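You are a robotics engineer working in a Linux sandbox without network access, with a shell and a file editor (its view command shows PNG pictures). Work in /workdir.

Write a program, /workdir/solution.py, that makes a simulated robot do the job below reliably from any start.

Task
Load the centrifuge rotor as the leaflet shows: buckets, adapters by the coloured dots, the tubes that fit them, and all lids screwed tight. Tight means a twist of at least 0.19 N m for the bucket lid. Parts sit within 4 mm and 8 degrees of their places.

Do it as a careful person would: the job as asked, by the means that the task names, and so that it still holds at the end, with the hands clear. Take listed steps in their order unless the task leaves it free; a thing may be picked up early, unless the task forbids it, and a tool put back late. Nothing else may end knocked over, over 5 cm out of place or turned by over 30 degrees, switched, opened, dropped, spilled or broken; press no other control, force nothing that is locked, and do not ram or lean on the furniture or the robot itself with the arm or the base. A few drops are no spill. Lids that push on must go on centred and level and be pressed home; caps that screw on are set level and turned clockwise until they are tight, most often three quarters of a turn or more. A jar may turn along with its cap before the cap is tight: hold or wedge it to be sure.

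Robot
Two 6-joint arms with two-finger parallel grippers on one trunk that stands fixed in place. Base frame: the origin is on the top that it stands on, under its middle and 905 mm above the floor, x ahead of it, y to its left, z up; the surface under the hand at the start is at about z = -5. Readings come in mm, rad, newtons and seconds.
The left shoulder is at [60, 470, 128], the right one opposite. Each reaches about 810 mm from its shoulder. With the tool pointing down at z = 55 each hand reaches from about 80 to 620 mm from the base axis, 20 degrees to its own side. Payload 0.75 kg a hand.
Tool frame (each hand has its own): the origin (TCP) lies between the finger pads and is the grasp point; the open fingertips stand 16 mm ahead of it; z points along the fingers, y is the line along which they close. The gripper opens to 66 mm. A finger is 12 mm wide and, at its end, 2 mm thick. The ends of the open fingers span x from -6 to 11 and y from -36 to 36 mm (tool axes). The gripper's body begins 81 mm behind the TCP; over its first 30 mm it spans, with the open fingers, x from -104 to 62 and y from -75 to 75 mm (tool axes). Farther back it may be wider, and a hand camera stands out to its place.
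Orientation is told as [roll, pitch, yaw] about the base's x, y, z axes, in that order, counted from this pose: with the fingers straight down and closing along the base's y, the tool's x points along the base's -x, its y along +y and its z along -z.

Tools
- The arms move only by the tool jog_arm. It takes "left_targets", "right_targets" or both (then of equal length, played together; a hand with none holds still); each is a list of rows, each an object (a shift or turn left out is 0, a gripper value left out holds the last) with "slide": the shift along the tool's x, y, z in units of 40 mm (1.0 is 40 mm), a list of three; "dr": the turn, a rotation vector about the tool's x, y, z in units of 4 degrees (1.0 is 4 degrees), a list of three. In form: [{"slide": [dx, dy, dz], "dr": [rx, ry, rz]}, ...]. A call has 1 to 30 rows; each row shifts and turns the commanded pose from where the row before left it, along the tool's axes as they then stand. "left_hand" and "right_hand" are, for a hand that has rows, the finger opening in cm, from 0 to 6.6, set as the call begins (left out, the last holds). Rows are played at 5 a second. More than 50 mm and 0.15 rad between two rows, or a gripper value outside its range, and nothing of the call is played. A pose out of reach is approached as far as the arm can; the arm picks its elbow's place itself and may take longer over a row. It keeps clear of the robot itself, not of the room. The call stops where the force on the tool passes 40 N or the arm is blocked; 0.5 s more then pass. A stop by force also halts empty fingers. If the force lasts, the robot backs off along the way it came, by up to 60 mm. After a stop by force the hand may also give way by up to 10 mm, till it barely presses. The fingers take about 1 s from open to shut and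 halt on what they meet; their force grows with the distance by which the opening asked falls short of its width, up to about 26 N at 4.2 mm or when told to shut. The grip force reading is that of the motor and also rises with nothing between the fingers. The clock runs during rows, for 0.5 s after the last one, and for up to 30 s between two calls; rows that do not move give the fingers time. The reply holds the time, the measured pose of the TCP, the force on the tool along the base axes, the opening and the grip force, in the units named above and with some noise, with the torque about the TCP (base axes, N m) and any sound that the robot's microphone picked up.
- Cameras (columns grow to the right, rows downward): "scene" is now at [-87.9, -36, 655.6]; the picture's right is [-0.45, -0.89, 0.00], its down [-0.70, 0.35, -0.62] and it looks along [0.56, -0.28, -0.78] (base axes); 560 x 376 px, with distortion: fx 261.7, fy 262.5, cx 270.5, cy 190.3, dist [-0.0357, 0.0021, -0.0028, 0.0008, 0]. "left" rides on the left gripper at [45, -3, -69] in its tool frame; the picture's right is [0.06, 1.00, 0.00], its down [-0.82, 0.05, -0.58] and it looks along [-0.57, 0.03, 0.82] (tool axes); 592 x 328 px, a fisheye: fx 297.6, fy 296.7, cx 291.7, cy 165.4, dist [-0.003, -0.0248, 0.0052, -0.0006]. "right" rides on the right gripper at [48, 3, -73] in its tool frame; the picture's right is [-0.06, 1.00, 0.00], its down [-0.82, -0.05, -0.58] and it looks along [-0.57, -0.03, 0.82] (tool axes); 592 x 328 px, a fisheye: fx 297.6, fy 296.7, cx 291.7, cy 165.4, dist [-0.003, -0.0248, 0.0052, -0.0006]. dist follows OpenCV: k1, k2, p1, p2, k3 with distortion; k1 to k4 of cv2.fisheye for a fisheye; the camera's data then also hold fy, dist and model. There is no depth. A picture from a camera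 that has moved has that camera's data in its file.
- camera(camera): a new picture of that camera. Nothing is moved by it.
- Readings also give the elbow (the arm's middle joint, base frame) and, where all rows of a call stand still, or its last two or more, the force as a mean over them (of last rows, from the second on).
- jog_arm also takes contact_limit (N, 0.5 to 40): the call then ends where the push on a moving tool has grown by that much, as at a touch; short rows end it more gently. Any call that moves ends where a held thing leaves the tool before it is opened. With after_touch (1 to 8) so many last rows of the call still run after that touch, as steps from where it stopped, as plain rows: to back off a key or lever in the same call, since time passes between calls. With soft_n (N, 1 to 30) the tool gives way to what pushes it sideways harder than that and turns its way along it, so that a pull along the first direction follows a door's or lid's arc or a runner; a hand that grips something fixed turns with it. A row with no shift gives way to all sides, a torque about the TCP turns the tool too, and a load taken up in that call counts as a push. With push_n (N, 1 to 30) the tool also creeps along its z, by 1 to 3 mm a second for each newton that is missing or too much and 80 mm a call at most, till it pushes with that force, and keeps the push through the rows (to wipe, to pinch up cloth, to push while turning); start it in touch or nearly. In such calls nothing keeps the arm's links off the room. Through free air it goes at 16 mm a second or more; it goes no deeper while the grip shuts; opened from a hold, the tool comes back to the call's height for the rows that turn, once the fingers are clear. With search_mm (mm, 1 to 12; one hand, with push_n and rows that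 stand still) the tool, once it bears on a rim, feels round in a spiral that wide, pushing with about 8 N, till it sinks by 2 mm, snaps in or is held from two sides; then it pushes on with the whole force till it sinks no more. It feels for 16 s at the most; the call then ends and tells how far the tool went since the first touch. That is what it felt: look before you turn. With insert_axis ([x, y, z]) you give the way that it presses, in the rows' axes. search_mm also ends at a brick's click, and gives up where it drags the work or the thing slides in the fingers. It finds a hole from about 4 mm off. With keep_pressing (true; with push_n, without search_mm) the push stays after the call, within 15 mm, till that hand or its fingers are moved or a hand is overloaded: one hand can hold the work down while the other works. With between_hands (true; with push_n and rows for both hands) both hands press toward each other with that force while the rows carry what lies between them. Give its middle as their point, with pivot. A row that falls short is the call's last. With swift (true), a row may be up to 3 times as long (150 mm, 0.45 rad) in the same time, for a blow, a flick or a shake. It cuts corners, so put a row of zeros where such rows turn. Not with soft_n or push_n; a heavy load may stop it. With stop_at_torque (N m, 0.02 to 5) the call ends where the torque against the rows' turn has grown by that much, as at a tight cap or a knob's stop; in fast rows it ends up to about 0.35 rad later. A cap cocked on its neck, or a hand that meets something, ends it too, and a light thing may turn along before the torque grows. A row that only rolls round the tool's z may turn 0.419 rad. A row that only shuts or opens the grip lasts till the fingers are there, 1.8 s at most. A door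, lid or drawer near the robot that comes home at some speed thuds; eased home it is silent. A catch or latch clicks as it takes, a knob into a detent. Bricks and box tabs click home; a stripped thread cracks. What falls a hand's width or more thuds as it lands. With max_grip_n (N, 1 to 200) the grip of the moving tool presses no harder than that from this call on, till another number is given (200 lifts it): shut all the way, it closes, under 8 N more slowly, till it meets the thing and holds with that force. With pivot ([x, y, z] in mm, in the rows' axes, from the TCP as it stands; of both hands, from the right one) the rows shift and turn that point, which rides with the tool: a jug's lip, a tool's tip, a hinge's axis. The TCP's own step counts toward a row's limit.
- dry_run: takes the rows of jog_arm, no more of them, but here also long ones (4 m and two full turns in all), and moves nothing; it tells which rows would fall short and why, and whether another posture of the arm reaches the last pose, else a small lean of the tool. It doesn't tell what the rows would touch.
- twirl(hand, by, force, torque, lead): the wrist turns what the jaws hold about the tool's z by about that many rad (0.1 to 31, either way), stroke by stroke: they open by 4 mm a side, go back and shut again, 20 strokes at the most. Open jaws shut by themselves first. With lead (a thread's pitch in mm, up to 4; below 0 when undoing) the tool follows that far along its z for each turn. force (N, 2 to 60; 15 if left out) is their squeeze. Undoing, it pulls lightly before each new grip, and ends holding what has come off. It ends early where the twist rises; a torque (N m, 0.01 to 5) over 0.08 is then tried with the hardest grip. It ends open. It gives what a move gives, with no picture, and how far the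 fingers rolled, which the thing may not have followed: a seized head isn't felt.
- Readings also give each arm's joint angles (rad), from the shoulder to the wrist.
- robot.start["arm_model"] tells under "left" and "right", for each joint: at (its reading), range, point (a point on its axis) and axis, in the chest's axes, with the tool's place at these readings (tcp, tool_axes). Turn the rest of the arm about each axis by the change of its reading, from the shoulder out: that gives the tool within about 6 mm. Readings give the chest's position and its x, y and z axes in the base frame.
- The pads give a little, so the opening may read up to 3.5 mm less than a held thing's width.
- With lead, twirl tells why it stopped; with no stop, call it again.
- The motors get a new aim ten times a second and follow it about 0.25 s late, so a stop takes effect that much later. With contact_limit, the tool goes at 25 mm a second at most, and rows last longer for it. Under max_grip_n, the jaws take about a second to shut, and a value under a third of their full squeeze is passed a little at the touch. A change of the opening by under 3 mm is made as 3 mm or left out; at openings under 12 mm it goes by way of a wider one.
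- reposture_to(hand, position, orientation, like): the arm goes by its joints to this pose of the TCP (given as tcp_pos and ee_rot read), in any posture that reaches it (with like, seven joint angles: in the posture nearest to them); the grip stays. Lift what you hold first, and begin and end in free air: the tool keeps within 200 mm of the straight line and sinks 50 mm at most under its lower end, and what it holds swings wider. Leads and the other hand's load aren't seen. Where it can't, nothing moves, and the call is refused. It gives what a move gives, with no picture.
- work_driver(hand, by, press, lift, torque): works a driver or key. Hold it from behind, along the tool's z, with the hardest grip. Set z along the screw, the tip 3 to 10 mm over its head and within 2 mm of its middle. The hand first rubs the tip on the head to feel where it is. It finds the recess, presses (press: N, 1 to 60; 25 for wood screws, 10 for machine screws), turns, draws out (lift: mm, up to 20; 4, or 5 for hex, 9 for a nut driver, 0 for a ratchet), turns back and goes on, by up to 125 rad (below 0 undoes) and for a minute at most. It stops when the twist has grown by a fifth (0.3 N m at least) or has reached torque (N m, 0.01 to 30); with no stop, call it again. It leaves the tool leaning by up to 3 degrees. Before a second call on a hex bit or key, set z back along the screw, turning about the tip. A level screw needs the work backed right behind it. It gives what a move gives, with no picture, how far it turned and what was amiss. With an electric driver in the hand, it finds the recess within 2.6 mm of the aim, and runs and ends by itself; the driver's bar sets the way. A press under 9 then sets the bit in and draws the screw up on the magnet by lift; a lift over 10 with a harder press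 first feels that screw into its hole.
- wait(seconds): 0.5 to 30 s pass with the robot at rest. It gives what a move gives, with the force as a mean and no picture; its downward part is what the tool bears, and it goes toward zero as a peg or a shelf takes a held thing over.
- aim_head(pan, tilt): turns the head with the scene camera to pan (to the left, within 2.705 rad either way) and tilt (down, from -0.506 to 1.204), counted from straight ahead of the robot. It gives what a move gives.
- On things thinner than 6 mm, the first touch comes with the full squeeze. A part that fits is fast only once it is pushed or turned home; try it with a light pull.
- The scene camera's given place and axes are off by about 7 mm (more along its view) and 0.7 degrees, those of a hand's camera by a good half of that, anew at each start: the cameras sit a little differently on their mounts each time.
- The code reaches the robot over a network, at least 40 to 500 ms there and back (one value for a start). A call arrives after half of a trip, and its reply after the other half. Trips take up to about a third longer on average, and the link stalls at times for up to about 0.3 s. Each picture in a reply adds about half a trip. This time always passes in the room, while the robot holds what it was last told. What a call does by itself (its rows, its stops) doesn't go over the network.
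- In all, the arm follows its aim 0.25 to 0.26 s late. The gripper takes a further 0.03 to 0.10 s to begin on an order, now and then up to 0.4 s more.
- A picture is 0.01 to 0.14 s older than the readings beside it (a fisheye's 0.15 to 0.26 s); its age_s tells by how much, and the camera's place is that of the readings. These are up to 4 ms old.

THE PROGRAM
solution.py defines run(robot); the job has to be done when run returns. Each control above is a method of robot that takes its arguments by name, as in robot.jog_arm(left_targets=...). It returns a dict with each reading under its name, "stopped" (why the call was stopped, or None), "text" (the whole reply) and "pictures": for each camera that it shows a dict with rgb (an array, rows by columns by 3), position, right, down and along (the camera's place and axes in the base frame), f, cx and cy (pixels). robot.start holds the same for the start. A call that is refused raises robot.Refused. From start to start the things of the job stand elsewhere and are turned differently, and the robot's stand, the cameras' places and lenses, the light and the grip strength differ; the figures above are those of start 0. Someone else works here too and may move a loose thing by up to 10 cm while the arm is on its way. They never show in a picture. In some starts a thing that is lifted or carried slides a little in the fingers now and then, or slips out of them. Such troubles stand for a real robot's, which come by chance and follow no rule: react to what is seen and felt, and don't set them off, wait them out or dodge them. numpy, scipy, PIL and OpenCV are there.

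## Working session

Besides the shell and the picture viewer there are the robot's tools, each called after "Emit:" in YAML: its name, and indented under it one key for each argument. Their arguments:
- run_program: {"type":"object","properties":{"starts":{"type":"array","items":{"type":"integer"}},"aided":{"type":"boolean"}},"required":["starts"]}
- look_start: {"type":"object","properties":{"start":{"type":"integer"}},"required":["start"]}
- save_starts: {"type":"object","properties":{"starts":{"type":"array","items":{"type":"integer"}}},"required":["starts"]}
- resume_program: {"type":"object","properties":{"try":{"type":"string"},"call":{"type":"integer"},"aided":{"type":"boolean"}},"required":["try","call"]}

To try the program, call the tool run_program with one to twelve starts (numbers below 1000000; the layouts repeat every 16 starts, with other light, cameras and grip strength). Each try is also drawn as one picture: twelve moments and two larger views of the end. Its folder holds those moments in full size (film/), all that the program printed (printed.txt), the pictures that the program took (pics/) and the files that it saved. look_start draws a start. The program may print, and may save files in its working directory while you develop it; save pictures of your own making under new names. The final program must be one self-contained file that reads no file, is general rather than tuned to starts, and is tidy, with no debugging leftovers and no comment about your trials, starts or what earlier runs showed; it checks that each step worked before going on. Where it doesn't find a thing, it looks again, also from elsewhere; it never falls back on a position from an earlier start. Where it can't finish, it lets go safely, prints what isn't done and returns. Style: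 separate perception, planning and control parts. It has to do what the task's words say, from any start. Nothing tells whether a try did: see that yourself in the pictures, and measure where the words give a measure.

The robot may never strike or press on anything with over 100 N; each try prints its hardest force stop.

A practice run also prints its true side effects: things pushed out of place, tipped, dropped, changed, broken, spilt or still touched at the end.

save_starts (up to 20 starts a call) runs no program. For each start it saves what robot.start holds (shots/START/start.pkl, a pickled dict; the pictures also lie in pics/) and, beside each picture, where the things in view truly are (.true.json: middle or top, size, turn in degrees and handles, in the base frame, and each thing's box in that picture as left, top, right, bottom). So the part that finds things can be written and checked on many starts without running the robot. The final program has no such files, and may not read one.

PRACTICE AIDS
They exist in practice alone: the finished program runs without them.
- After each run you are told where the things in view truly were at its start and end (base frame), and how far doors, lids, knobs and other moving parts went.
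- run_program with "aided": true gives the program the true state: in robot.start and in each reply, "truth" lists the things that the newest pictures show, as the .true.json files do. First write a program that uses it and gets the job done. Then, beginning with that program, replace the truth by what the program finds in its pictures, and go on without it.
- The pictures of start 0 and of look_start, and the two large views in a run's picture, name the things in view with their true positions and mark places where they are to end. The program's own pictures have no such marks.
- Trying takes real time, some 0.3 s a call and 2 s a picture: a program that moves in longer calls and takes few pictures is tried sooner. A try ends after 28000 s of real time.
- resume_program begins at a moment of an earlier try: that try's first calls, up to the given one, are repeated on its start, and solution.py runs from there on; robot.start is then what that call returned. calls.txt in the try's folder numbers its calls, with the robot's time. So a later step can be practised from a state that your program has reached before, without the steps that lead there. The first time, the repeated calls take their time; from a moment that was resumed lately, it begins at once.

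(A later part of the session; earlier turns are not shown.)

```bash
cd /workdir && cat src/d_planning.py
```

```text
# ======================================================================================
# Planning
# ======================================================================================


@dataclass(frozen=True)
class Handling:
    """How a kind of part is gripped and put into the rotor."""
    depth: float        # of the finger pads below its top
    side_depth: float   # the same, where it lies and is taken from above
    width: float        # of the grip that holds it
    opening: float      # of the fingers round it
    seat: float         # of its foot above the foot of what carries it
    mouth: float        # above its seat, where it begins to enter


HANDLING = {
    "bucket": Handling(12, 15, 51.5, 66, 12, 56),
    "blue adapter": Handling(6, 35, 42.5, 62, 4, 74),
    "yellow adapter": Handling(6, 35, 42.5, 62, 4, 74),
    "wide tube": Handling(11, 5, 32.7, 54, 6, 84),
    "slim tube": Handling(11, 5, 20.7, 44, 6, 84),
    "lid": Handling(17, 28, 55.5, 66, 73.5, 4.5),
}
LOADS = (("bucket", "blue adapter", "wide tube", "lid"), ("bucket", "yellow adapter", "slim tube", "lid"))
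TILTS = np.radians([0, 5, 10, 15, 20, 25, 30, 35, 40, 45, -10, -20, -30, -40, -45])
SIDE_TILTS = np.radians(grid((1, -1), (45, 60, 30, 75, 90, 105, 120, 135, 150)).prod(1))
HEADINGS = np.radians(np.arange(0, 360, 15))
HOVER = 55.0
SPARE = 0.15
STRAY = 100.0           # how far somebody may move a loose part
THREAD_PITCH = 3.0
TURN_STEP = 0.025
TRAY_HALF, TRAY_THICKNESS = (160.0, 410.0), 4.0
SHELF_AHEAD = 215.0     # of the rotor; a shelf runs along the tray's far side
LEAFLET_LEFT, LEAFLET_TOP = 480.0, 240.0


class Slot:
    """One of the rotor's four places, with the parts that it is to get and those that it has."""

    def __init__(self, rotor, quarter):
        self.rotor, self.quarter = rotor, quarter
        self.kinds = LOADS[quarter % 2]
        self.parts = []
        self.turned = 0.0
        self.tight = False

    @property
    def wanted(self):
        """The kind of part that comes next, if any."""
        return (self.kinds + (None,))[len(self.parts)]

    @property
    def frame(self):
        return self.rotor.pose @ spin(self.quarter * np.pi / 2) @ shift(SLOT_PLACE)

    @property
    def pins(self):
        """The frame whose y axis the bucket swings about."""
        return make_pose(self.frame[:3, :3], apply(self.parts[0].pose, UP * PIN_HEIGHT))

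    @property
    def swing(self):
        top = apply(inverse(self.pins), self.parts[-1].top) if self.parts else UP
        return np.arctan2(top[0], top[2])

    def swung(self, angle):
        """The motion of a swing by this angle."""
        return self.pins @ make_pose(rot_y(angle)) @ inverse(self.pins)

    def seat(self, kind):
        """Where a part of this kind is to sit: upright, under the mouth of what carries it."""
        level, below = self.kinds.index(kind), self.frame
        if level:
            carrier = self.parts[level == 2]
            below = make_pose(below[:3, :3], carrier.top - UP * carrier.shape.height)
        screwed = THREAD_PITCH * self.turned / (2 * np.pi) * (kind == "lid")
        return below @ shift(z=HANDLING[kind].seat - screwed)


@dataclass
class Move:
    """Carry a part into a slot or, to take it up afresh, to a free spot on the tray."""
    cost: float
    side: str
    part: Thing
    tilt: float
    take: float         # the hand's heading about the part's axis where it is taken
    put: float          # and about the axis of its place
    slot: Slot = None
    spot: np.ndarray = None
    tweak: np.ndarray = field(default_factory=shift)    # tried where the part does not go in as aimed

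    @property
    def place(self):
        return (self.slot.seat(self.part.kind) if self.slot else self.spot) @ self.tweak


def grasp(kind, heading, tilt, deeper=0.0):
    """The tool's pose in the frame of the part that it grips."""
    top, handling = SHAPES[kind].height, HANDLING[kind]
    height = np.interp(abs(tilt), np.radians([35, 90, 135]),
                       [top - handling.depth, top - handling.side_depth, handling.depth]) - deeper
    pads = shift(0 if kind == "lid" else -2, 0, -9)
    return make_pose(rot_z(heading) @ rot_y(-tilt) @ DOWN, UP * height) @ pads


def hand_points(opening):
    """Points on the outside of the hand, in the tool's frame."""
    fingers = [grid(xs, (opening / 2 + out) * np.array([-1, 1]), [z]) for xs, out, z in
               (((-3, 9), 2, 13), ((-9, 13), 10, -2), ((-16, 20), 22, -20), ((-24, 24), 45, -35))]
    camera = grid((25, 65), (-20, 20), (-58, -100))
    rail = grid((-35, 0, 35), np.linspace(-78, 78, 5), (-75, -130))
    bracket = grid((-70, -108), (-32, 32), (-81, -140))
    wrist = grid((-40, 40), (-40, 40), (-170, -240))
    return np.vstack(fingers + [camera, rail, bracket, wrist])


def part_points(part):
    """Points on the outside of a part, in its frame."""
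    rings = [(z, radius) for bottom, top, radius in part.shape.barrels for z in (bottom, top)]
    rings += [(PIN_HEIGHT - PIN_RADIUS, PIN_END)] * (part.kind == "bucket")
    return np.vstack([ring_edges(z, radius, ANY, 10)[:, :3] for z, radius in rings])


def stance_of(rig, tool):
    """The wrist's position, the hand's swing from the arm's own direction, its pitch and its lean."""
    wrist = apply(tool, -UP * HAND_LENGTH)
    heading, lean, pitch = Rotation.from_matrix(tool[:3, :3] @ DOWN).as_euler("ZXY")
    return np.r_[wrist, wrap(heading - bearing(wrist - rig.shoulder)), pitch, lean]


def tool_at(rig, stance):
    heading = stance[3] + bearing(stance[:3] - rig.shoulder)
    rotation = rot_z(heading) @ rot_x(stance[5]) @ rot_y(stance[4]) @ DOWN
    return make_pose(rotation, stance[:3]) @ shift(z=HAND_LENGTH)


def eased(rig, tool):
    """The tool's pose, pitched about its own origin just as far as the arm's length calls for."""
    axis = unit(np.cross(tool[:3, 3] - rig.shoulder, UP))
    poses = (nudged(tool, np.r_[0, 0, 0, axis * pitch]) for pitch in np.arange(0, 0.7, 0.02))
    return next((pose for pose in poses if rig.joints(pose)[2] > JOINT_MIN[2] + 0.02), tool)


def between(rig, start, goal, step):
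    """Evenly spaced tool poses that lead from the start to the goal."""
    a, b = stance_of(rig, start), stance_of(rig, goal)
    count = int(max(norm(goal[:3, 3] - start[:3, 3]) / step, norm(b[3:] - a[3:]) / 0.12)) + 1
    return [tool_at(rig, stance) for stance in np.linspace(a, b, count + 1)[1:]]


class Planner:
    """Chooses arms, grasps and routes from what the world's estimate holds."""

    def __init__(self, world, rigs):
        self.world, self.rigs = world, rigs
        self.fixtures = [(0, 0, 60, 900)] + [(*rig.shoulder[:2], 85, 170) for rig in rigs.values()]
        self.tray = None
        self.spots = np.zeros((0, 2))
        self.failures = []      # (side, part) of each move that went wrong

    def map_tray(self):
        """Take the tray's direction from where the parts stand about the rotor."""
        places = np.array([thing.middle[:2] for thing in self.world.things])
        across = np.linalg.svd(places - places.mean(0))[2][1]
        self.tray = shift(*self.world.of_kind("rotor")[0].middle[:2]) @ spin(bearing(across * np.sign(across[0])))
        spots = grid(*(np.arange(50 - half, half - 50, 15) for half in TRAY_HALF), [0])
        self.spots = apply(self.tray, spots)[:, :2]

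    def obstacles(self, ignore=(), stray=0.0):
        """Upright cylinders (x, y, radius, top) that cover all that stands about, or has strayed that far."""
        discs = self.fixtures + [(*thing.home[:2, 3], 42, RACK_TOP) for thing in self.world.things if thing.is_tube]
        for thing in self.world.things:
            if thing in ignore:
                continue
            radius = max(barrel[2] for barrel in thing.shape.barrels)
            room = radius + stray * (not thing.seated and not thing.is_tube)
            for x, y, z in np.linspace(thing.pose[:3, 3], thing.top, 4 if slant(thing.pose) > 0.2 else 2):
                discs.append((x, y, room, z + radius * np.sin(slant(thing.pose))))
            if thing.kind == "bucket":
                discs.append((*thing.middle[:2], PIN_END, thing.middle[2] + 11))
            if thing.kind == "rotor":
                discs.append((*thing.middle[:2], np.hypot(FORK_END, FORK_OUTER), HUB_TOP))
        return np.array(discs)

    def sink(self, tool, points, discs, margin):
        """How far the tool must rise to lift the points, given in its frame, over all near them."""
        points = apply(tool, points)
        near = norm(points[:, None, :2] - discs[:, :2]) < discs[:, 2] + margin
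        heights = np.where(near, discs[:, 3], -TRAY_THICKNESS).max(1)
        if self.tray is not None:
            on_tray = apply(inverse(self.tray), points)[:, :2]
            regions = [on_tray[:, 0] > SHELF_AHEAD, on_tray[:, 1] > LEAFLET_LEFT, (abs(on_tray) < TRAY_HALF).all(1)]
            heights = np.maximum(heights, np.select(regions, [np.inf, LEAFLET_TOP, 0], -np.inf))
        return np.max(heights - points[:, 2])

    def off_shelf(self, tool, points):
        """The tool's pose, drawn back as far as is needed to keep the points off the shelf."""
        if self.tray is None:
            return tool
        excess = max(apply(inverse(self.tray) @ tool, points)[:, 0].max() - SHELF_AHEAD + 1, 0)
        return shift(*-excess * self.tray[:3, 0]) @ tool

    def route(self, side, start, goal, points, ignore=()):
        """Tool poses that carry the points over all in between, or None if out of reach."""
        rig, discs = self.rigs[side], self.obstacles(ignore, STRAY)
        raised = [start] + between(rig, start, goal, 22)
        for clearance in (14, 8):
            raised = [self.off_shelf(tool, points) for tool in raised]
            own = np.array([tool[2, 3] for tool in raised])
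            need = own + [max(self.sink(tool, points, discs, 12) + clearance, 0) for tool in raised]
            need = np.maximum(need, np.maximum(np.r_[need[1:], 0], np.r_[0, need[:-1]]))
            arch = np.minimum(np.maximum.accumulate(need), np.maximum.accumulate(need[::-1])[::-1])
            raised = [eased(rig, shift(z=lift) @ tool) for lift, tool in zip(arch - own, raised)]
        route = between(rig, start, raised[0], 18) + raised[1:] + between(rig, raised[-1], goal, 12)
        smooth = np.abs(np.diff([rig.joints(tool) for tool in route], axis=0)).max() < 0.7
        return route if smooth and all(rig.reaches(tool, -0.03) for tool in raised) else None

    def resting_pose(self, side, outward, height):
        """The hand drawn in, with the arm turned outward by this angle."""
        rig = self.rigs[side]
        wrist = rig.shoulder + rot_z(outward * np.sign(rig.shoulder[1])) @ [190, 0, 0]
        tool = tool_at(rig, np.r_[wrist[:2], height + HAND_LENGTH, 0, 0, 0])
        return self.off_shelf(tool, hand_points(FULL_OPENING))

    def viewpoint(self, side, targets, swing, tilt=0.0, lean=0.0):
        """A free tool pose, held so, whose camera looks at the first of the targets that allows one."""
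        rig, discs = self.rigs[side], self.obstacles(stray=STRAY / 2)
        for outward, target, distance in product((0, 0.25, 0.5), targets, (120, 160, 200)):
            turn = rot_z(bearing(target - rig.shoulder)) @ rot_y(-outward) @ rot_z(swing) @ rot_y(-tilt) @ rot_x(lean)
            tool = make_pose(turn @ DOWN, target) @ shift(0.3 * distance, 0, -distance)
            if rig.reaches(tool, 0.35) and self.sink(tool, hand_points(FULL_OPENING), discs, 30) < -35:
                return tool
        return None

    def lookouts(self, start):
        """Points all over the tray and the bench before it, the nearest to the start first."""
        points = apply(self.tray, grid((-220, -80, 80), np.linspace(-420, 420, 7), [40]))
        return list(points[np.argsort(norm(points - start))])

    def _heading_costs(self, side, kind, place, tilt, lift, discs, liked_swing=0.0):
        """For each heading, the cost of gripping a part at this place; infinite where it can't be."""
        rig, costs = self.rigs[side], np.full(len(HEADINGS), np.inf)
        points = hand_points(HANDLING[kind].opening)
        if norm(place[:2, 3] - rig.shoulder[:2]) < 800:
            for index, heading in enumerate(HEADINGS):
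                tool = place @ grasp(kind, heading, tilt)
                poses = (shift(z=lift) @ tool, tool, tool @ shift(z=-HOVER))
                if (tool[2, 2] < 0.05 and abs(tool[2, 1]) < 0.2 and all(rig.reaches(p, SPARE) for p in poses)
                        and self.sink(tool, points, discs, 4) < -2):
                    costs[index] = (0.02 * abs(stance_of(rig, tool)[3] - liked_swing)
                                    + 0.2 * (self.sink(tool, points, discs, 15) > -2))
        return costs

    def _direct(self, side, part, start, slot=None, spot=None):
        """The cheapest way for one arm to carry the part from the start pose, or None."""
        kind = part.kind
        place = slot.seat(kind) if slot else spot
        around_start = self.obstacles([part])
        around_place = self.obstacles([part] + (slot.parts if slot else []))
        tops = [thing.top[2] for thing in self.world.things if thing.seated]
        lift = max(tops + [HUB_TOP]) + 18 - place[2, 3] if slot else 60
        screwed = kind == "lid" and slot is not None
        for tilt in TILTS if slant(start) < 0.5 else SIDE_TILTS:
            take = self._heading_costs(side, kind, start, tilt, 60, around_start)
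            if np.isinf(take).all():
                continue
            put = self._heading_costs(side, kind, place, tilt, lift, around_place, 1.5 * screwed)
            costs = take[:, None] + put
            if kind == "bucket":
                costs += 0.3 * np.abs(np.cos(2 * HEADINGS))[:, None]    # the camera sees a pin best aslant
                if slot:
                    costs[np.abs(np.sin(HEADINGS[:, None] - HEADINGS)) > 0.01] = np.inf
            for i, j in zip(*np.unravel_index(np.argsort(costs, None)[:3], costs.shape)):
                if np.isinf(costs[i, j]):
                    break
                held = grasp(kind, HEADINGS[i], tilt)
                points = np.vstack([hand_points(HANDLING[kind].width), apply(inverse(held), part_points(part))])
                above = shift(z=lift) @ place @ grasp(kind, HEADINGS[j], tilt)
                if self.route(side, start @ held, above, points, [part]):
                    awkward = (tilt / (0.25 if screwed else 0.35 if slot or part.is_tube else 0.6)) ** 2
                    return Move(costs[i, j] + awkward, side, part, tilt, HEADINGS[i], HEADINGS[j], slot, spot)
        return None

    def _free_spots(self, part, radius):
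        discs = self.obstacles([part])
        return self.spots[(norm(self.spots[:, None] - discs[:, :2]) - discs[:, 2]).min(1) > radius + 18]

    def _relays(self, part, slot):
        """First legs of ways that set the part down on the tray nearer to the slot."""
        spots = self._free_spots(part, part.shape.radius)
        reach = {side: np.maximum(norm(spots - rig.shoulder[:2]), 450) for side, rig in self.rigs.items()}
        for first, second in product(self.rigs, repeat=2) if len(spots) else ():
            best = np.argmin(np.maximum(reach[first], reach[second] + 30) + 0.05 * norm(spots - part.middle[:2]))
            spot = shift(*spots[best])
            last = self._direct(second, part, spot, slot)
            move = last and self._direct(first, part, part.pose, spot=spot)
            if move:
                move.cost += last.cost + 0.8
                yield move

    def _resting_places(self, side, part):
        """Where the arm might leave the part: first standing, then lying across the arm's direction."""
        shoulder, half = self.rigs[side].shoulder[:2], part.shape.height / 2
        if part.is_tube:
            yield part.home
        for lying in (True,) if part.is_tube else (False, True):
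            spots = self._free_spots(part, half if lying else part.shape.radius)
            spots = spots[abs(norm(spots - shoulder) - 380) < 170]
            while len(spots):
                spot = spots[norm(spots - part.middle[:2]).argmin()]
                spots = spots[norm(spots - spot) > 75]
                across = [spin(bearing(shoulder - spot) + turn) @ LYING for turn in (np.pi / 2, -np.pi / 2)]
                for attitude in across if lying else STANDING:
                    yield rested(part.kind, shift(*spot) @ attitude @ shift(z=-half))

    def _righting(self, side, part, start, slot, steps):
        """The first of at most so many moves that get a fallen part upright, or None."""
        for place in self._resting_places(side, part):
            upright = slant(place) < 0.5
            move = (upright or steps > 1) and self._direct(side, part, start, spot=place)
            if move and (upright or part.is_tube and self._direct(side, part, place, slot)
                         or self._righting(side, part, place, slot, steps - 1)):
                move.cost += 0.8 if upright else 25
                return move
        return None

    def best_move(self, slot, parts, side_costs):
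        """The best next move that brings one of the parts toward the slot, or None."""
        parts = [part for part in parts if part.kind == slot.wanted]
        fallen = [part for part in parts if slant(part.pose) > 0.5]
        moves = [move for part, side in product(parts, self.rigs)
                 if (part.is_tube or part not in fallen) and (move := self._direct(side, part, part.pose, slot))]
        if all(move.cost > 0.8 for move in moves):
            moves += [move for part in parts if not (part.is_tube or part in fallen)
                      for move in self._relays(part, slot)]
        if all(move.part in fallen for move in moves):
            moves += [move for part, side in product(fallen, self.rigs)
                      if (move := self._righting(side, part, part.pose, slot, 2))]
        return min(moves, default=None, key=lambda move: (
            move.cost + side_costs[move.side] + 0.3 * self.failures.count((move.side, move.part))))

    def way_back(self, side, part, tool):
        """The move that leaves a part on the tray in the grip that the tool has on it, or None."""
        held, discs = inverse(part.pose) @ tool, self.obstacles([part])
        tilt, take = np.arctan2(-held[2, 0], -held[2, 2]), bearing(held[:, 1]) - np.pi / 2
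        for place in self._resting_places(side, part):
            costs = self._heading_costs(side, part.kind, place, tilt, 40, discs, stance_of(self.rigs[side], tool)[3])
            if np.isfinite(costs).any():
                return Move(costs.min(), side, part, tilt, take, HEADINGS[costs.argmin()], spot=place)
        return None

    def handle(self, slot, sides):
        """The arm and the grasp for the top part of a swung bucket, or None."""
        part, discs = slot.parts[-1], self.obstacles(slot.parts)
        for tilt, side in product(TILTS, sides):
            costs = sum(self._heading_costs(side, part.kind, pose, tilt, 0, discs)
                        for pose in (part.pose, slot.swung(-slot.swing) @ part.pose))
            if np.isfinite(costs).any():
                return side, grasp(part.kind, HEADINGS[costs.argmin()], tilt)
        return None

    def helix(self, side, lid, tool, step):
        """Tool poses, a step apart, that screw the gripped lid down for as long as there is room."""
        rig, discs, points = self.rigs[side], self.obstacles([lid]), hand_points(FULL_OPENING)
        axis = shift(*apply(lid.pose, UP * (lid.shape.height - 12)))
        poses, roll = [], -np.inf
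        for angle in np.arange(0, 2 * np.pi, step):
            pose = axis @ shift(z=-THREAD_PITCH * angle / (2 * np.pi)) @ spin(-angle) @ inverse(axis) @ tool
            before, roll = roll, rig.joints(pose)[5]
            if roll < before or not rig.reaches(pose) or self.sink(pose, points, discs, 3) > 0:
                break
            poses.append(pose)
        return poses

    def stroke(self, slot, sides):
        """The arm and the grasp that can turn the slot's lid far while leaning least, or None."""
        lid = slot.parts[-1]
        for deeper, tilt in ((0, 0), (8, 0), (8, 0.06), (4, 0.12), (0, 0.2), (-6, 0.3)):
            for side in sides:
                grasps = [grasp("lid", heading, tilt, deeper) for heading in HEADINGS]
                grasps = [held for held in grasps if self.rigs[side].reaches(lid.pose @ held, 0.06)]
                rooms = [len(self.helix(side, lid, lid.pose @ held, 0.2)) for held in grasps]
                if max(rooms, default=0) > 6:
                    return side, grasps[np.argmax(rooms)]
        return None
```

```bash
cd /workdir && cat src/e_control.py
```

```text
# ======================================================================================
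# Control
# ======================================================================================


class Setback(Exception):
    """A step did not work out; it may be tried again."""


class Unfinished(Exception):
    """The job cannot be carried on."""


def given_pose(picture):
    u, _, v = np.linalg.svd(np.array([picture["right"], picture["down"], picture["along"]]).T)
    return make_pose(u @ v, picture["position"])


class Link:
    """Calls the robot and keeps its newest readings."""

    def __init__(self, robot):
        self.robot = robot
        self.readings = dict(robot.start)

    def call(self, name, **arguments):
        try:
            reply = getattr(self.robot, name)(**arguments)
        except self.robot.Refused as refusal:
            raise Setback(f"{name} was refused: {refusal}") from refusal
        self.readings.update(reply)
        return reply

    def picture(self, camera):
        return self.call("camera", camera=camera)["pictures"][camera]


def joint_give(joints):
    """How far the joints sag from their command, and how far friction holds them back from it."""
    load = (norm(apply(forward(joints), -UP * HAND_LENGTH / 2)[:2]) - 120) / 300
    return (np.array([0, 20 * load, 7, 0, 0, 0]) * 1e-3,
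            np.array([2.8, 9 + 10 * load, 7.5, 3.2, 4.3, 3.4]) * 1e-3)


def command_for(joints, drag):
    """The command that holds the joints here; drag tells which way it pulls each, from -1 to 1."""
    sag, band = joint_give(joints)
    return joints - sag + drag * band


def rows_between(start, end):
    """Rows that take the commanded joint angles from the start to the end."""
    step = offset(inverse(forward(start)) @ forward(end), np.eye(4))
    if norm(step[:3]) > 45 or norm(step[3:]) > 0.145:
        return rows_between(start, (start + end) / 2) + rows_between((start + end) / 2, end)
    return [{"slide": (step[:3] / 40).tolist(), "dr": (np.degrees(step[3:]) / 4).tolist()}]


class Arm:
    """Moves one arm through true tool poses, leading each joint by its sag and friction."""
    LEAST_STEP = np.array([1.0, 2.0, 1.2, 1.5, 1.2, 2.5]) * 1e-3

    def __init__(self, link, side):
        self.link, self.side = link, side
        mount = inverse(self._read_tool()) @ given_pose(link.picture(side))
        self.rig = HandRig(SHOULDERS[side], mount)
        self.drag = np.zeros(6)
        self.load = None
        self.calibrated = False

    def reading(self, name):
        return np.array(self.link.readings[f"{self.side}_{name}"], float)

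    def _read_tool(self):
        rotation = Rotation.from_euler("xyz", self.reading("ee_rot")).as_matrix() @ DOWN
        return make_pose(rotation, self.reading("tcp_pos"))

    @property
    def joints(self):
        return backward(shift(*-self.rig.shoulder) @ self._read_tool())

    @property
    def tool(self):
        return self.rig.tool(self.joints)

    @property
    def opening(self):
        return float(self.reading("grip_width"))

    @property
    def twist(self):
        """The torque against a clockwise turn of the tool."""
        return -self.reading("wrist_torque") @ self._read_tool()[:3, 2]

    @property
    def pressing(self):
        """Whether the tool bears on something below it, by more than friction can feign."""
        return self.reading("wrist_force")[2] > 11

    @property
    def pinch(self):
        """The frame in the middle of the grip on the load, with the tool's axes."""
        height = apply(inverse(self.load.pose) @ self.tool, (2, 0, 5))[2]
        return make_pose(self.tool[:3, :3], apply(self.load.pose, UP * min(height, self.load.shape.height - 5)))

    def view(self):
        return View(self.link.picture(self.side), self.rig, self.joints, self.opening)

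    def _jog(self, rows, **options):
        """Play the rows; tells why the robot stopped early, if it did."""
        for first in range(0, len(rows), 30):
            before = self.tool
            reply = self.link.call("jog_arm", **{f"{self.side}_targets": rows[first:first + 30]}, **options)
            if self.load:
                self.load.pose = self.tool @ inverse(before) @ self.load.pose
            if reply["stopped"]:
                return reply["stopped"]
        return None

    def attempt(self, poses, touching=False, **options):
        """Follow the poses; tells why the robot stopped early, if it did."""
        start = aim = self.joints
        path = np.array([self.rig.joints(pose) for pose in poses])
        commands, drag = [command_for(start, self.drag)], np.clip(self.drag, -0.5, 0.5)
        for index, joints in enumerate(path):
            ahead = path[index:] - aim
            far = np.abs(ahead) > self.LEAST_STEP
            drag = np.where(far.any(0), np.sign(ahead[far.argmax(0), range(6)]), drag)
            aim = np.where((np.abs(drag) == 1) & ((joints - aim) * drag > 0), joints, aim)
            commands.append(command_for(aim, drag))
        rows = [row for pair in zip(commands, commands[1:]) for row in rows_between(*pair)]
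        stopped = self._jog(rows + [{}, {}], **options)
        sag, band = joint_give(self.joints)
        self.drag = ((self.joints if stopped else commands[-1]) - self.joints + sag) / band
        if not (touching or stopped):
            moved = np.abs(self.joints - start) > 2 * self.LEAST_STEP
            self.drag = np.clip(np.where(moved, (self.drag + drag) / 2, self.drag), -1.1, 1.1)
        return stopped

    def follow(self, poses, **options):
        stopped = self.attempt(poses, **options)
        if stopped:
            raise Setback(f"the {self.side} arm stopped: {stopped}")

    def straight(self, goal, step=5.0, **options):
        """Go straight to the goal; gives the step by which the tool misses it."""
        if not self.rig.reaches(goal, -0.1):
            raise Setback(f"the {self.side} arm does not reach that far")
        self.follow(between(self.rig, self.tool, goal, step), **options)
        return offset(self.tool, goal)

    def settle(self, goal, sideways, upward):
        """Go to the goal and correct the rest till it is about within these bounds; tells whether it is."""
        for slack in (1, 1.2, 1.5, 1.8, 2):
            miss = self.straight(goal)
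            if norm(miss[:2]) < slack * sideways and abs(miss[2]) < slack * upward:
                return True
            if self.pressing and miss[2] > 4:
                break
        return False

    def descend(self, goal):
        """Go down toward the goal, and push on once if it is only friction that holds the tool up."""
        if self.straight(goal, touching=True)[2] > 3.5 and not self.pressing:
            self.drag = np.clip(self.drag, -1.1, 1.1)
            self.straight(goal, touching=True)

    def grip(self, opening):
        self._jog([{}], **{f"{self.side}_hand": opening / 10})

    def has_hold_of(self, part):
        return abs(self.opening - HANDLING[part.kind].width) < 4.5

    def hold(self, part):
        """Shut the fingers on the part, which centres it between them."""
        self.grip(0)
        if not self.has_hold_of(part):
            self.grip(HANDLING[part.kind].opening)
            part.lose()
            raise Setback(f"the fingers missed the {part.kind}")
        aside = apply(inverse(self.tool), part.top)[1]
        part.pose = shift(*-aside * self.tool[:3, 1]) @ part.pose
        self.load, part.held = part, True

    def release(self, opening):
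        if self.load:
            self.load.held, self.load = False, None
        self.grip(opening)

    def back_off(self, distance):
        self.straight(eased(self.rig, self.tool @ shift(z=-distance)), 8)
```

```bash
cd /workdir && cat src/f_job.py
```

```text
# ======================================================================================
# The job
# ======================================================================================

CALIBRATION_STANCES = ((0, 0, 0), (0.5, 0.4, 0.2), (1.5, -0.2, -0.2), (2.5, 0.1, 0.1), (1.2, 0.25, 0.3),
                       (0, -0.35, 0), (-1.2, 0.25, -0.3), (-2.5, 0.1, -0.1), (-1.5, -0.2, 0.2), (-0.4, 0.5, -0.2))
TIGHT_TORQUE = 0.36     # as read, with the wrist's friction in it
LEAST_TURN, MOST_TURN = 1.5 * np.pi, 6 * np.pi
MOST_SWING = 0.1
MOST_STEPS = 90
SIDESTEPS = (shift(y=1.5), shift(y=-1.5), shift(x=1.5), shift(x=-1.5))


class Loader:
    """Does the steps of the leaflet in their order and checks each."""

    def __init__(self, robot):
        self.link = Link(robot)
        self.arms = {side: Arm(self.link, side) for side in SHOULDERS}
        self.head = HeadRig()
        rigs = {side: arm.rig for side, arm in self.arms.items()}
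        self.world = World([self.head, *rigs.values()])
        self.planner = Planner(self.world, rigs)
        self.active = None
        self.slots = []

    @property
    def rotor(self):
        return self.world.things[0]

    # ---- getting about

    def travel(self, arm, goal, opening=None):
        points = hand_points(arm.opening if arm.load else FULL_OPENING)
        if arm.load:
            points = np.vstack([points, apply(inverse(arm.tool) @ arm.load.pose, part_points(arm.load))])
        route = self.planner.route(arm.side, arm.tool, goal, points, [arm.load])
        if not route:
            via = self.planner.resting_pose(arm.side, -0.6, 270)
            legs = [self.planner.route(arm.side, *ends, points, [arm.load]) for ends in ((arm.tool, via), (via, goal))]
            if not all(legs):
                raise Setback(f"there is no free way for the {arm.side} arm")
            route = legs[0] + legs[1]
        arm.follow(route, **({f"{arm.side}_hand": opening / 10} if opening else {}))

    def park(self, arm):
        self.travel(arm, self.planner.resting_pose(arm.side, -0.3, 295))
        self.travel(arm, self.planner.resting_pose(arm.side, 0.7, 295))

    def activate(self, side):
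        """Make this the arm that works, with the other out of its way."""
        arm = self.arms.get(side)
        if self.active and self.active is not arm:
            self.park(self.active)
        self.active = arm
        return arm

    # ---- looking

    def head_view(self, pan, tilt):
        self.link.call("aim_head", pan=float(pan), tilt=float(tilt))
        return self.scene_view()

    def scene_view(self):
        picture = self.link.picture("scene")
        view = View(picture, self.head, given_pose(picture))
        if self.active:
            view.blank(self.active.rig.body(self.active.joints))
        return view

    def survey(self):
        """Find the rotor and all parts with the scene camera."""
        pan, _ = self.link.readings["head pan, tilt"]
        for turn, tilt in ((0, 1.0), (-0.35, 0.9), (0.35, 0.9), (0, 0.75)):
            view = self.head_view(pan + turn, tilt)
            for kind, count in WANTED.items():
                missing = count - len(self.world.of_kind(kind))
                if missing and (kind == "rotor" or self.world.things):
                    spots = (spots_around(np.array([335, 0]), 185, 520, 8) if kind == "rotor"
                             else spots_around(self.rotor.middle, 220, 460, 4))
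                    for pose in self.world.search(view, kind, spots, STANDING)[:missing]:
                        self.world.loosen_resting(self.world.add(kind, pose), 20)
            self.world.observe(view)
            if len(self.world.things) == sum(WANTED.values()):
                break
        if len(self.world.things) < sum(WANTED.values()) / 2:
            raise Unfinished("the tray with the rotor is not found")
        for thing in self.world.things[1:]:
            self.world.widen([thing], [4, 4, 0, 0, 0, 0.15])
        self.planner.map_tray()
        for kind, count in WANTED.items():
            for _ in range(count - len(self.world.of_kind(kind))):
                self.world.add(kind, self.rotor.pose).lose()
        self.slots = [Slot(self.rotor, quarter) for quarter in range(4)]

    def calibrate(self, arm):
        """Look at the things from many sides to learn where the arm and its camera truly are."""
        rotor, *parts = self.world.things
        parts.sort(key=lambda part: (part.kind == "lid", abs(norm(part.middle - arm.rig.shoulder) - 380)))
        targets = [rotor.middle + UP * 50] + [part.middle for part in parts]
        good = 0
        self.travel(arm, self.planner.resting_pose(arm.side, -0.3, 295))
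        for stance in CALIBRATION_STANCES:
            tool = self.planner.viewpoint(arm.side, targets, *stance)
            if tool is not None:
                self.travel(arm, tool)
                good += max(self.world.observe(arm.view()).values(), default=0) > 0.7
        arm.calibrated = good >= 5

    def employ(self, side):
        """Make this the arm that works, with a fresh try at its calibration if that failed before."""
        arm = self.activate(side)
        if not arm.calibrated:
            self.calibrate(arm)
        if not arm.calibrated:
            raise Setback(f"the {arm.side} camera does not see the things where they should be")
        return arm

    def look_at(self, target, swing=0.0):
        """Bring a hand's camera over the target; gives that arm, or None if it is out of reach."""
        for side in sorted(self.arms, key=lambda side: norm(SHOULDERS[side] - target)):
            tool = self.planner.viewpoint(side, [target], swing)
            if tool is not None:
                arm = self.employ(side)
                self.travel(arm, tool, FULL_OPENING)
                return arm
        return None

    def locate(self, arm, part, doubt):
        """Look closely at a loose part; tells whether it is where it is thought to be."""
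        view, before = arm.view(), part.pose
        self.world.loosen_resting(part, doubt)
        match = self.world.observe(view, [part]).get(part, 0)
        if part.kind == "bucket" and match > 0.4:
            self.world.aim_pins(view, part)
            self.world.loosen_resting(part, 1)
            match = self.world.observe(view).get(part, 0)
        if match < 0.5:
            part.pose = before
            part.lose()
        elif slant(part.pose) < 0.2 and part.pose[2, 3] < 12:
            part.home = rested(part.kind, part.pose)
        return not part.lost

    def inspect_load(self, arm, pins=False):
        """See how the part sits in the fingers; tells whether it is seen there."""
        part = arm.load
        if not arm.has_hold_of(part):
            raise Setback(f"the {part.kind} is not in the fingers")
        view, pinch = arm.view(), arm.pinch
        slips = [shift(z=-slide) @ pinch @ make_pose(rot_y(angle)) @ inverse(pinch)
                 for angle, slide in grid(np.radians(np.arange(-60, 61, 3)), (-3, 0, 3, 6, 10, 15))]
        self.world.reconsider(view, [part], slips)
        self.world.loosen(part, [0.7, 1, 2, 0.012, 0.012, 0.02], arm.pinch)
        seen = self.world.observe(view, [part]).get(part, 0) > World.MATCH
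        if seen and pins:
            self.world.aim_pins(view, part)
        return seen

    def inspect_slot(self, arm, slot):
        """See how the parts in a slot sit; tells how well the uppermost matches the picture."""
        view, top = arm.view(), slot.parts[-1]
        self.world.widen(self.loaded(), np.array([0.1, 0.1, 0, 0, 0, 0.001]) * (10 if top.kind == "lid" else 1))
        self.world.reconsider(view, slot.parts, [slot.swung(angle) for angle in np.radians(np.arange(-40, 41, 2))])
        self.world.widen(slot.parts, [0.6, 0.8, 0.3, 0.004, 0.012, 0.01], slot.pins)
        return self.world.observe(view, [top]).get(top, 0)

    # ---- finding things again

    def find_rotor(self):
        """Follow the rotor, with all that is in it, to where it has been moved."""
        self.activate(None)
        rotor, loaded = self.rotor, self.loaded()
        poses = self.world.search(self.scene_view(), "rotor", spots_around(rotor.middle, 160, 160, 8), STANDING)
        if not poses:
            raise Unfinished("the rotor is not found again")
        pose = poses[0] @ spin(np.pi * (poses[0][:3, 0] @ rotor.pose[:3, 0] < 0))
        self.world.move(loaded, pose @ inverse(rotor.pose))
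        rotor.misses = 0
        for swing in (1.0, -1.0):
            arm = self.look_at(rotor.middle + UP * 50, swing)
            if arm:
                self.world.widen(loaded, [5, 5, 0, 0, 0, 0.05])
                self.world.observe(arm.view(), [rotor])

    def find_in_slot(self, part, slot):
        """Tells whether a part that was lost over the slot has fallen in, wholly or part of the way."""
        for swing in (0.0, 1.2, -1.2):
            arm = self.look_at(apply(slot.frame, UP * 100), swing)
            if arm:
                place, part.misses, part.sunk = slot.seat(part.kind), 0, 0
                part.pose = place @ spin(bearing((inverse(place) @ part.pose)[:, 0]))
                lifts = [shift(z=height) for height in np.arange(0, HANDLING[part.kind].mouth + 3, 3)]
                self.world.reconsider(arm.view(), [part], lifts)
                if self.locate(arm, part, 2):
                    if part.kind != "lid" and norm(offset(part.pose, place)[:3]) < 5:
                        self.seat(part, slot)
                    return True
        return False

    def find_on_bench(self, part):
        """Search with the scene camera, then look closely wherever the part may be; tells whether it is found."""
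        self.activate(None)
        last, part.sunk = np.r_[part.middle[:2], 40], Thing(part.kind).sunk
        sightings = self.world.search(self.scene_view(), part.kind, spots_around(last, 350, 450, 5), ATTITUDES)
        targets = [np.r_[apply(pose, UP * np.mean(part.shape.coloured))[:2], 40] for pose in sightings[:3]]
        for target in targets + [last] + self.planner.lookouts(last):
            arm = self.look_at(target)
            poses = arm and self.world.search(arm.view(), part.kind, spots_around(target, 140, 140, 4), ATTITUDES)
            if poses:
                part.pose, part.misses = poses[0], 0
                if self.locate(self.look_at(part.middle, 0.5) or arm, part, 4):
                    return True
        return False

    def find_again(self, part):
        for slot in self.slots:
            if part in slot.parts:
                self.unseat(slot)
            if slot.wanted == part.kind and norm(offset(part.pose, slot.frame)[:2]) < 20:
                if self.find_in_slot(part, slot):
                    return
        if not self.find_on_bench(part):
            raise Unfinished(f"a {part.kind} is not found")

    # ---- handling

    def take(self, arm, move):
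        """Grip the part and lift it; tells False if it stands otherwise than the move was planned for."""
        part, handling = move.part, HANDLING[move.part.kind]
        held, planned = grasp(part.kind, move.take, move.tilt), part.pose
        self.travel(arm, part.pose @ held @ shift(z=-HOVER), handling.opening)
        if not self.locate(arm, part, 7):
            return False
        moved = offset(part.pose, planned)
        if norm(moved[:3]) > 20 or norm(moved[3:]) > 0.35:
            return False
        arm.straight(part.pose @ held @ shift(z=-handling.depth - 17), 7)
        if not self.locate(arm, part, 2):
            raise Setback(f"the {part.kind} is not where it was")
        if not arm.settle(part.pose @ held, 1.8, 2.0):
            raise Setback(f"the fingers do not get round the {part.kind}")
        arm.hold(part)
        arm.straight(shift(z=50 if part.is_tube else 25) @ arm.tool, 7)
        part.sunk, lifted = 0, part.top
        if not self.inspect_load(arm, pins=part.kind == "bucket"):
            raise Setback(f"the {part.kind} is not seen in the fingers")
        if abs(move.tilt) < 0.65 and lifted[2] - part.top[2] > handling.depth:
            raise Setback(f"the {part.kind} has slid to the fingertips")
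        return True

    def tool_for(self, arm, move, height):
        """The tool's pose that has its load at this height above the move's place."""
        held = inverse(arm.load.pose) @ arm.tool
        heading = move.take if move.slot and arm.load.kind == "bucket" else bearing(held[:, 1]) - np.pi / 2
        return shift(z=height) @ move.place @ spin(move.put - heading) @ held

    def lower(self, arm, move, height):
        """Lower the load to this height above its place; tells whether it got there unhindered."""
        arm.descend(self.tool_for(arm, move, height))
        short = offset(arm.load.pose, move.place)[2] - max(height, 0)
        if height < 0:
            return short < (3.2 if move.slot and move.part.kind == "lid" else 5)
        return short < (1.5 if arm.pressing else 4)

    def line_up(self, arm, move, high, low):
        """Come down from the one height to the other till the load hangs right above its place."""
        for tolerance in (0.9, 1.2, 1.6, 2.2):
            arm.straight(self.tool_for(arm, move, (high + low) / 2))
            if self.inspect_load(arm):
                if move.slot and self.rotor.misses:
                    raise Setback("the rotor is not seen where it was")
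                arm.straight(self.tool_for(arm, move, low))
                if norm(offset(arm.load.pose, move.place)[:2]) < tolerance:
                    return
            arm.straight(self.tool_for(arm, move, high), 7)
        raise Setback(f"the {arm.load.kind} does not come over its place")

    def let_go(self, arm):
        arm.release(HANDLING[arm.load.kind].opening)
        arm.back_off(45)

    def set_down(self, arm, move):
        """Leave the load on the tray, or a tube in its hole of the rack."""
        part, racked = move.part, move.part.is_tube and slant(move.spot) < 0.5
        self.travel(arm, self.tool_for(arm, move, 22 + RACK_TOP * racked))
        if racked:
            self.line_up(arm, move, RACK_TOP + 22, RACK_TOP)
            if not all(self.lower(arm, move, height) for height in (28, 18, 8)):
                raise Setback("the tube does not go into the rack")
        else:
            self.inspect_load(arm)
            self.lower(arm, move, 8)
        self.lower(arm, move, -1)
        part.pose, part.sunk = rested(part.kind, part.pose), Thing(part.kind).sunk
        part.astray = slant(move.spot) > 0.5
        self.let_go(arm)
        self.locate(arm, part, 3)

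    def loaded(self):
        return [self.rotor] + [part for slot in self.slots for part in slot.parts]

    def seat(self, part, slot):
        """Take the part as sitting in the slot, with the play that it has there."""
        place = slot.seat(part.kind)
        part.pose = place @ spin(bearing((inverse(place) @ part.pose)[:, 0]))
        part.seated, part.astray, part.sunk = True, False, HANDLING[part.kind].mouth * (part.kind != "lid")
        self.world.loosen(part, [0.8, 0.8, 0.3, 0.008, 0.008, 0.02], shift(*part.middle))
        if part not in slot.parts:
            slot.parts.append(part)

    def unseat(self, slot):
        """Take the slot's top part as loose again."""
        part, slot.turned, slot.tight = slot.parts.pop(), 0.0, False
        part.seated, part.astray = False, True

    def leave(self, arm, slot):
        """Let go of the part in the slot, and see that it stays there; of a lid, the next grip tells that."""
        part = arm.load
        self.seat(part, slot)
        self.let_go(arm)
        if self.inspect_slot(arm, slot) < 0.5 and part.kind != "lid":
            part.lose()

    def insert(self, arm, move):
        part, mouth = move.part, HANDLING[move.part.kind].mouth
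        if part.kind == "lid":
            heights = (-1, -3)
            self.travel(arm, self.tool_for(arm, move, 68))
            self.inspect_load(arm)
            if not self.lower(arm, move, 45) or not self.lower(arm, move, mouth + 22):
                raise Setback("the lid does not pass over the tube")
        else:
            heights = (mouth - 5, mouth - 15, mouth / 2 - 8, 8, -1.5)
            self.travel(arm, self.tool_for(arm, move, mouth + 22))
        for move.tweak in (shift(),) + (spin(0.14), spin(-0.14)) * (part.kind == "bucket") + SIDESTEPS:
            self.line_up(arm, move, mouth + 22, mouth + 3)
            if all(self.lower(arm, move, height) for height in heights):
                break
            arm.straight(self.tool_for(arm, move, mouth + 22), 7)
        else:
            raise Setback(f"the {part.kind} does not go in")
        if part.kind == "lid":
            part.seated = True
            move.slot.parts.append(part)
            self.screw(arm, move.slot, press=2.5)
        self.leave(arm, move.slot)

    def screw(self, arm, slot, press):
        """Turn the gripped lid clockwise for one stroke, or till it is tight."""
        lid = arm.load
        path = self.planner.helix(arm.side, lid, shift(z=-press) @ arm.tool, TURN_STEP)
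        done, wary = 0, 0
        while done < len(path) - 3 and not slot.tight and arm.has_hold_of(lid):
            if wary or arm.twist > TIGHT_TORQUE / 2:
                done, wary = done + 1, max(wary - 1, 0)
                arm.attempt([path[done]], touching=True)
                slot.tight = arm.twist > TIGHT_TORQUE
            else:
                wary = 10 * bool(arm.attempt(path[done + 3:done + 80:3], touching=True, stop_at_torque=0.2))
                done = max(np.argmin([abs(arm.rig.joints(pose)[5] - arm.joints[5]) for pose in path]), done + 1)
        if slot.tight and slot.turned + done * TURN_STEP < LEAST_TURN:
            # A lid that binds so soon sits cocked.
            slot.tight = False
            arm.attempt(path[done::-3], touching=True)
        else:
            slot.turned += done * TURN_STEP

    def grip_in_slot(self, slot, plan):
        """Grip the slot's top part with the arm and the grasp that the plan gives."""
        part = slot.parts[-1]
        found = plan(slot, sorted(self.arms, key=lambda side: self.arms[side] is not self.active))
        if found is None:
            raise Unfinished(f"a {part.kind} in the rotor is out of reach")
        arm, held = self.employ(found[0]), found[1]
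        self.travel(arm, eased(arm.rig, part.pose @ held @ shift(z=-45)), HANDLING[part.kind].opening)
        self.inspect_slot(arm, slot)
        if self.rotor.misses:
            raise Setback("the rotor is not seen where it was")
        arm.straight(eased(arm.rig, part.pose @ held @ shift(z=-25)))
        if not arm.settle(part.pose @ held, 2.0, 3.0):
            raise Setback(f"the fingers do not get round the {part.kind}")
        arm.hold(part)
        return arm

    def tighten(self, slot):
        """Turn the slot's lid on by a stroke; one that finds no thread is to be put on anew."""
        arm = self.grip_in_slot(slot, self.planner.stroke)
        self.screw(arm, slot, press=1.0)
        self.leave(arm, slot)
        if slot.turned > MOST_TURN and not slot.tight:
            self.unseat(slot)

    def straighten(self, slot):
        """Swing the slot's bucket back upright."""
        arm = self.grip_in_slot(slot, self.planner.handle)
        motion = slot.swung(-slot.swing)
        arm.follow([slot.swung(-share * slot.swing) @ arm.tool for share in np.linspace(0.2, 1, 5)], touching=True)
        self.world.move(slot.parts[:-1], motion)
        self.leave(arm, slot)

    # ---- the order of work

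    def next_move(self):
        """The next move of the leaflet's present step; a part astray and the hardest slot come first."""
        level = min(len(slot.parts) for slot in self.slots)
        slots = [slot for slot in self.slots if len(slot.parts) == level]
        loose = [part for part in self.world.things if not part.seated]
        side_costs = {side: 0.12 * (arm is not self.active) + 0.2 * (not arm.calibrated)
                      for side, arm in self.arms.items()}
        for parts in ([part for part in loose if part.astray], loose):
            moves = [move for slot in slots if (move := self.planner.best_move(slot, parts, side_costs))]
            if moves:
                return max(moves, key=lambda move: move.cost)
        raise Unfinished("no part for the next step can be brought to the rotor")

    def carry_out(self, move):
        arm = self.employ(move.side)
        try:
            if self.take(arm, move):
                (self.insert if move.slot else self.set_down)(arm, move)
        except Setback:
            self.planner.failures.append((move.side, move.part))
            raise

    def advance(self):
        """Do the one thing that is due next."""
        self.world.observe(self.scene_view())
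        lost = [thing for thing in self.world.things if thing.lost]
        swung = [slot for slot in self.slots if abs(slot.swing) > MOST_SWING]
        slack = [slot for slot in self.slots if not slot.wanted and not slot.tight]
        if self.rotor.lost:
            self.find_rotor()
        elif lost:
            self.find_again(lost[0])
        elif swung:
            self.straighten(swung[0])
        elif slack:
            self.tighten(slack[0])
        else:
            self.carry_out(self.next_move())

    def recover(self):
        """After a setback, empty the hand safely and draw it clear."""
        arm = self.active
        part = arm and arm.load
        if part and not part.seated and not arm.has_hold_of(part):
            part.lose()
            arm.release(arm.opening)
            arm.back_off(45)
        elif part and not part.seated:
            move = self.planner.way_back(arm.side, part, arm.tool)
            if move is None:
                raise Unfinished(f"there is no place to leave the {part.kind}")
            self.set_down(arm, move)
        elif part:
            self.let_go(arm)
        elif arm:
            with suppress(Setback):
                arm.back_off(30)

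    def prepare(self):
        for arm in self.arms.values():
            self.park(arm)
        self.survey()
        for side in sorted(SHOULDERS, key=lambda side: -norm(SHOULDERS[side] - self.rotor.middle)):
            with suppress(Setback):
                self.calibrate(self.activate(side))

    def left_to_do(self):
        """What is still amiss, in words."""
        amiss = [] if self.slots else ["the rotor is not loaded"]
        for slot in self.slots:
            if slot.wanted:
                amiss.append(f"place {slot.quarter + 1} lacks its " + ", ".join(slot.kinds[len(slot.parts):]))
            elif not slot.tight:
                amiss.append(f"the lid of place {slot.quarter + 1} is not tight")
            elif abs(slot.swing) > MOST_SWING:
                amiss.append(f"the bucket of place {slot.quarter + 1} hangs askew")
        return amiss

    def load(self):
        troubles = 0
        for _ in range(MOST_STEPS):
            try:
                if troubles:
                    self.recover()
                if not self.left_to_do():
                    return
                self.advance()
                troubles = 0
            except Setback:
                troubles += 1
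                if troubles > 7:
                    raise
        raise Unfinished("too many steps have gone wrong")

    def withdraw(self):
        """Leave what is still held on whatever is below it, and take the hands away."""
        arm = self.active
        if arm and arm.load:
            with suppress(Setback, Unfinished):
                self.recover()
        with suppress(Setback):
            if arm and arm.load:
                lowest = apply(arm.load.pose, part_points(arm.load))[:, 2].min()
                arm.attempt(between(arm.rig, arm.tool, shift(z=-lowest) @ arm.tool, 4), contact_limit=25)
                self.let_go(arm)
            self.activate(None)


def run(robot):
    loader = Loader(robot)
    try:
        loader.prepare()
        loader.load()
    except (Setback, Unfinished) as trouble:
        print(f"Not done, because {trouble}:", "; ".join(loader.left_to_do()))
    else:
        print("The rotor is loaded and all four lids are tight.")
    finally:
        loader.withdraw()
```

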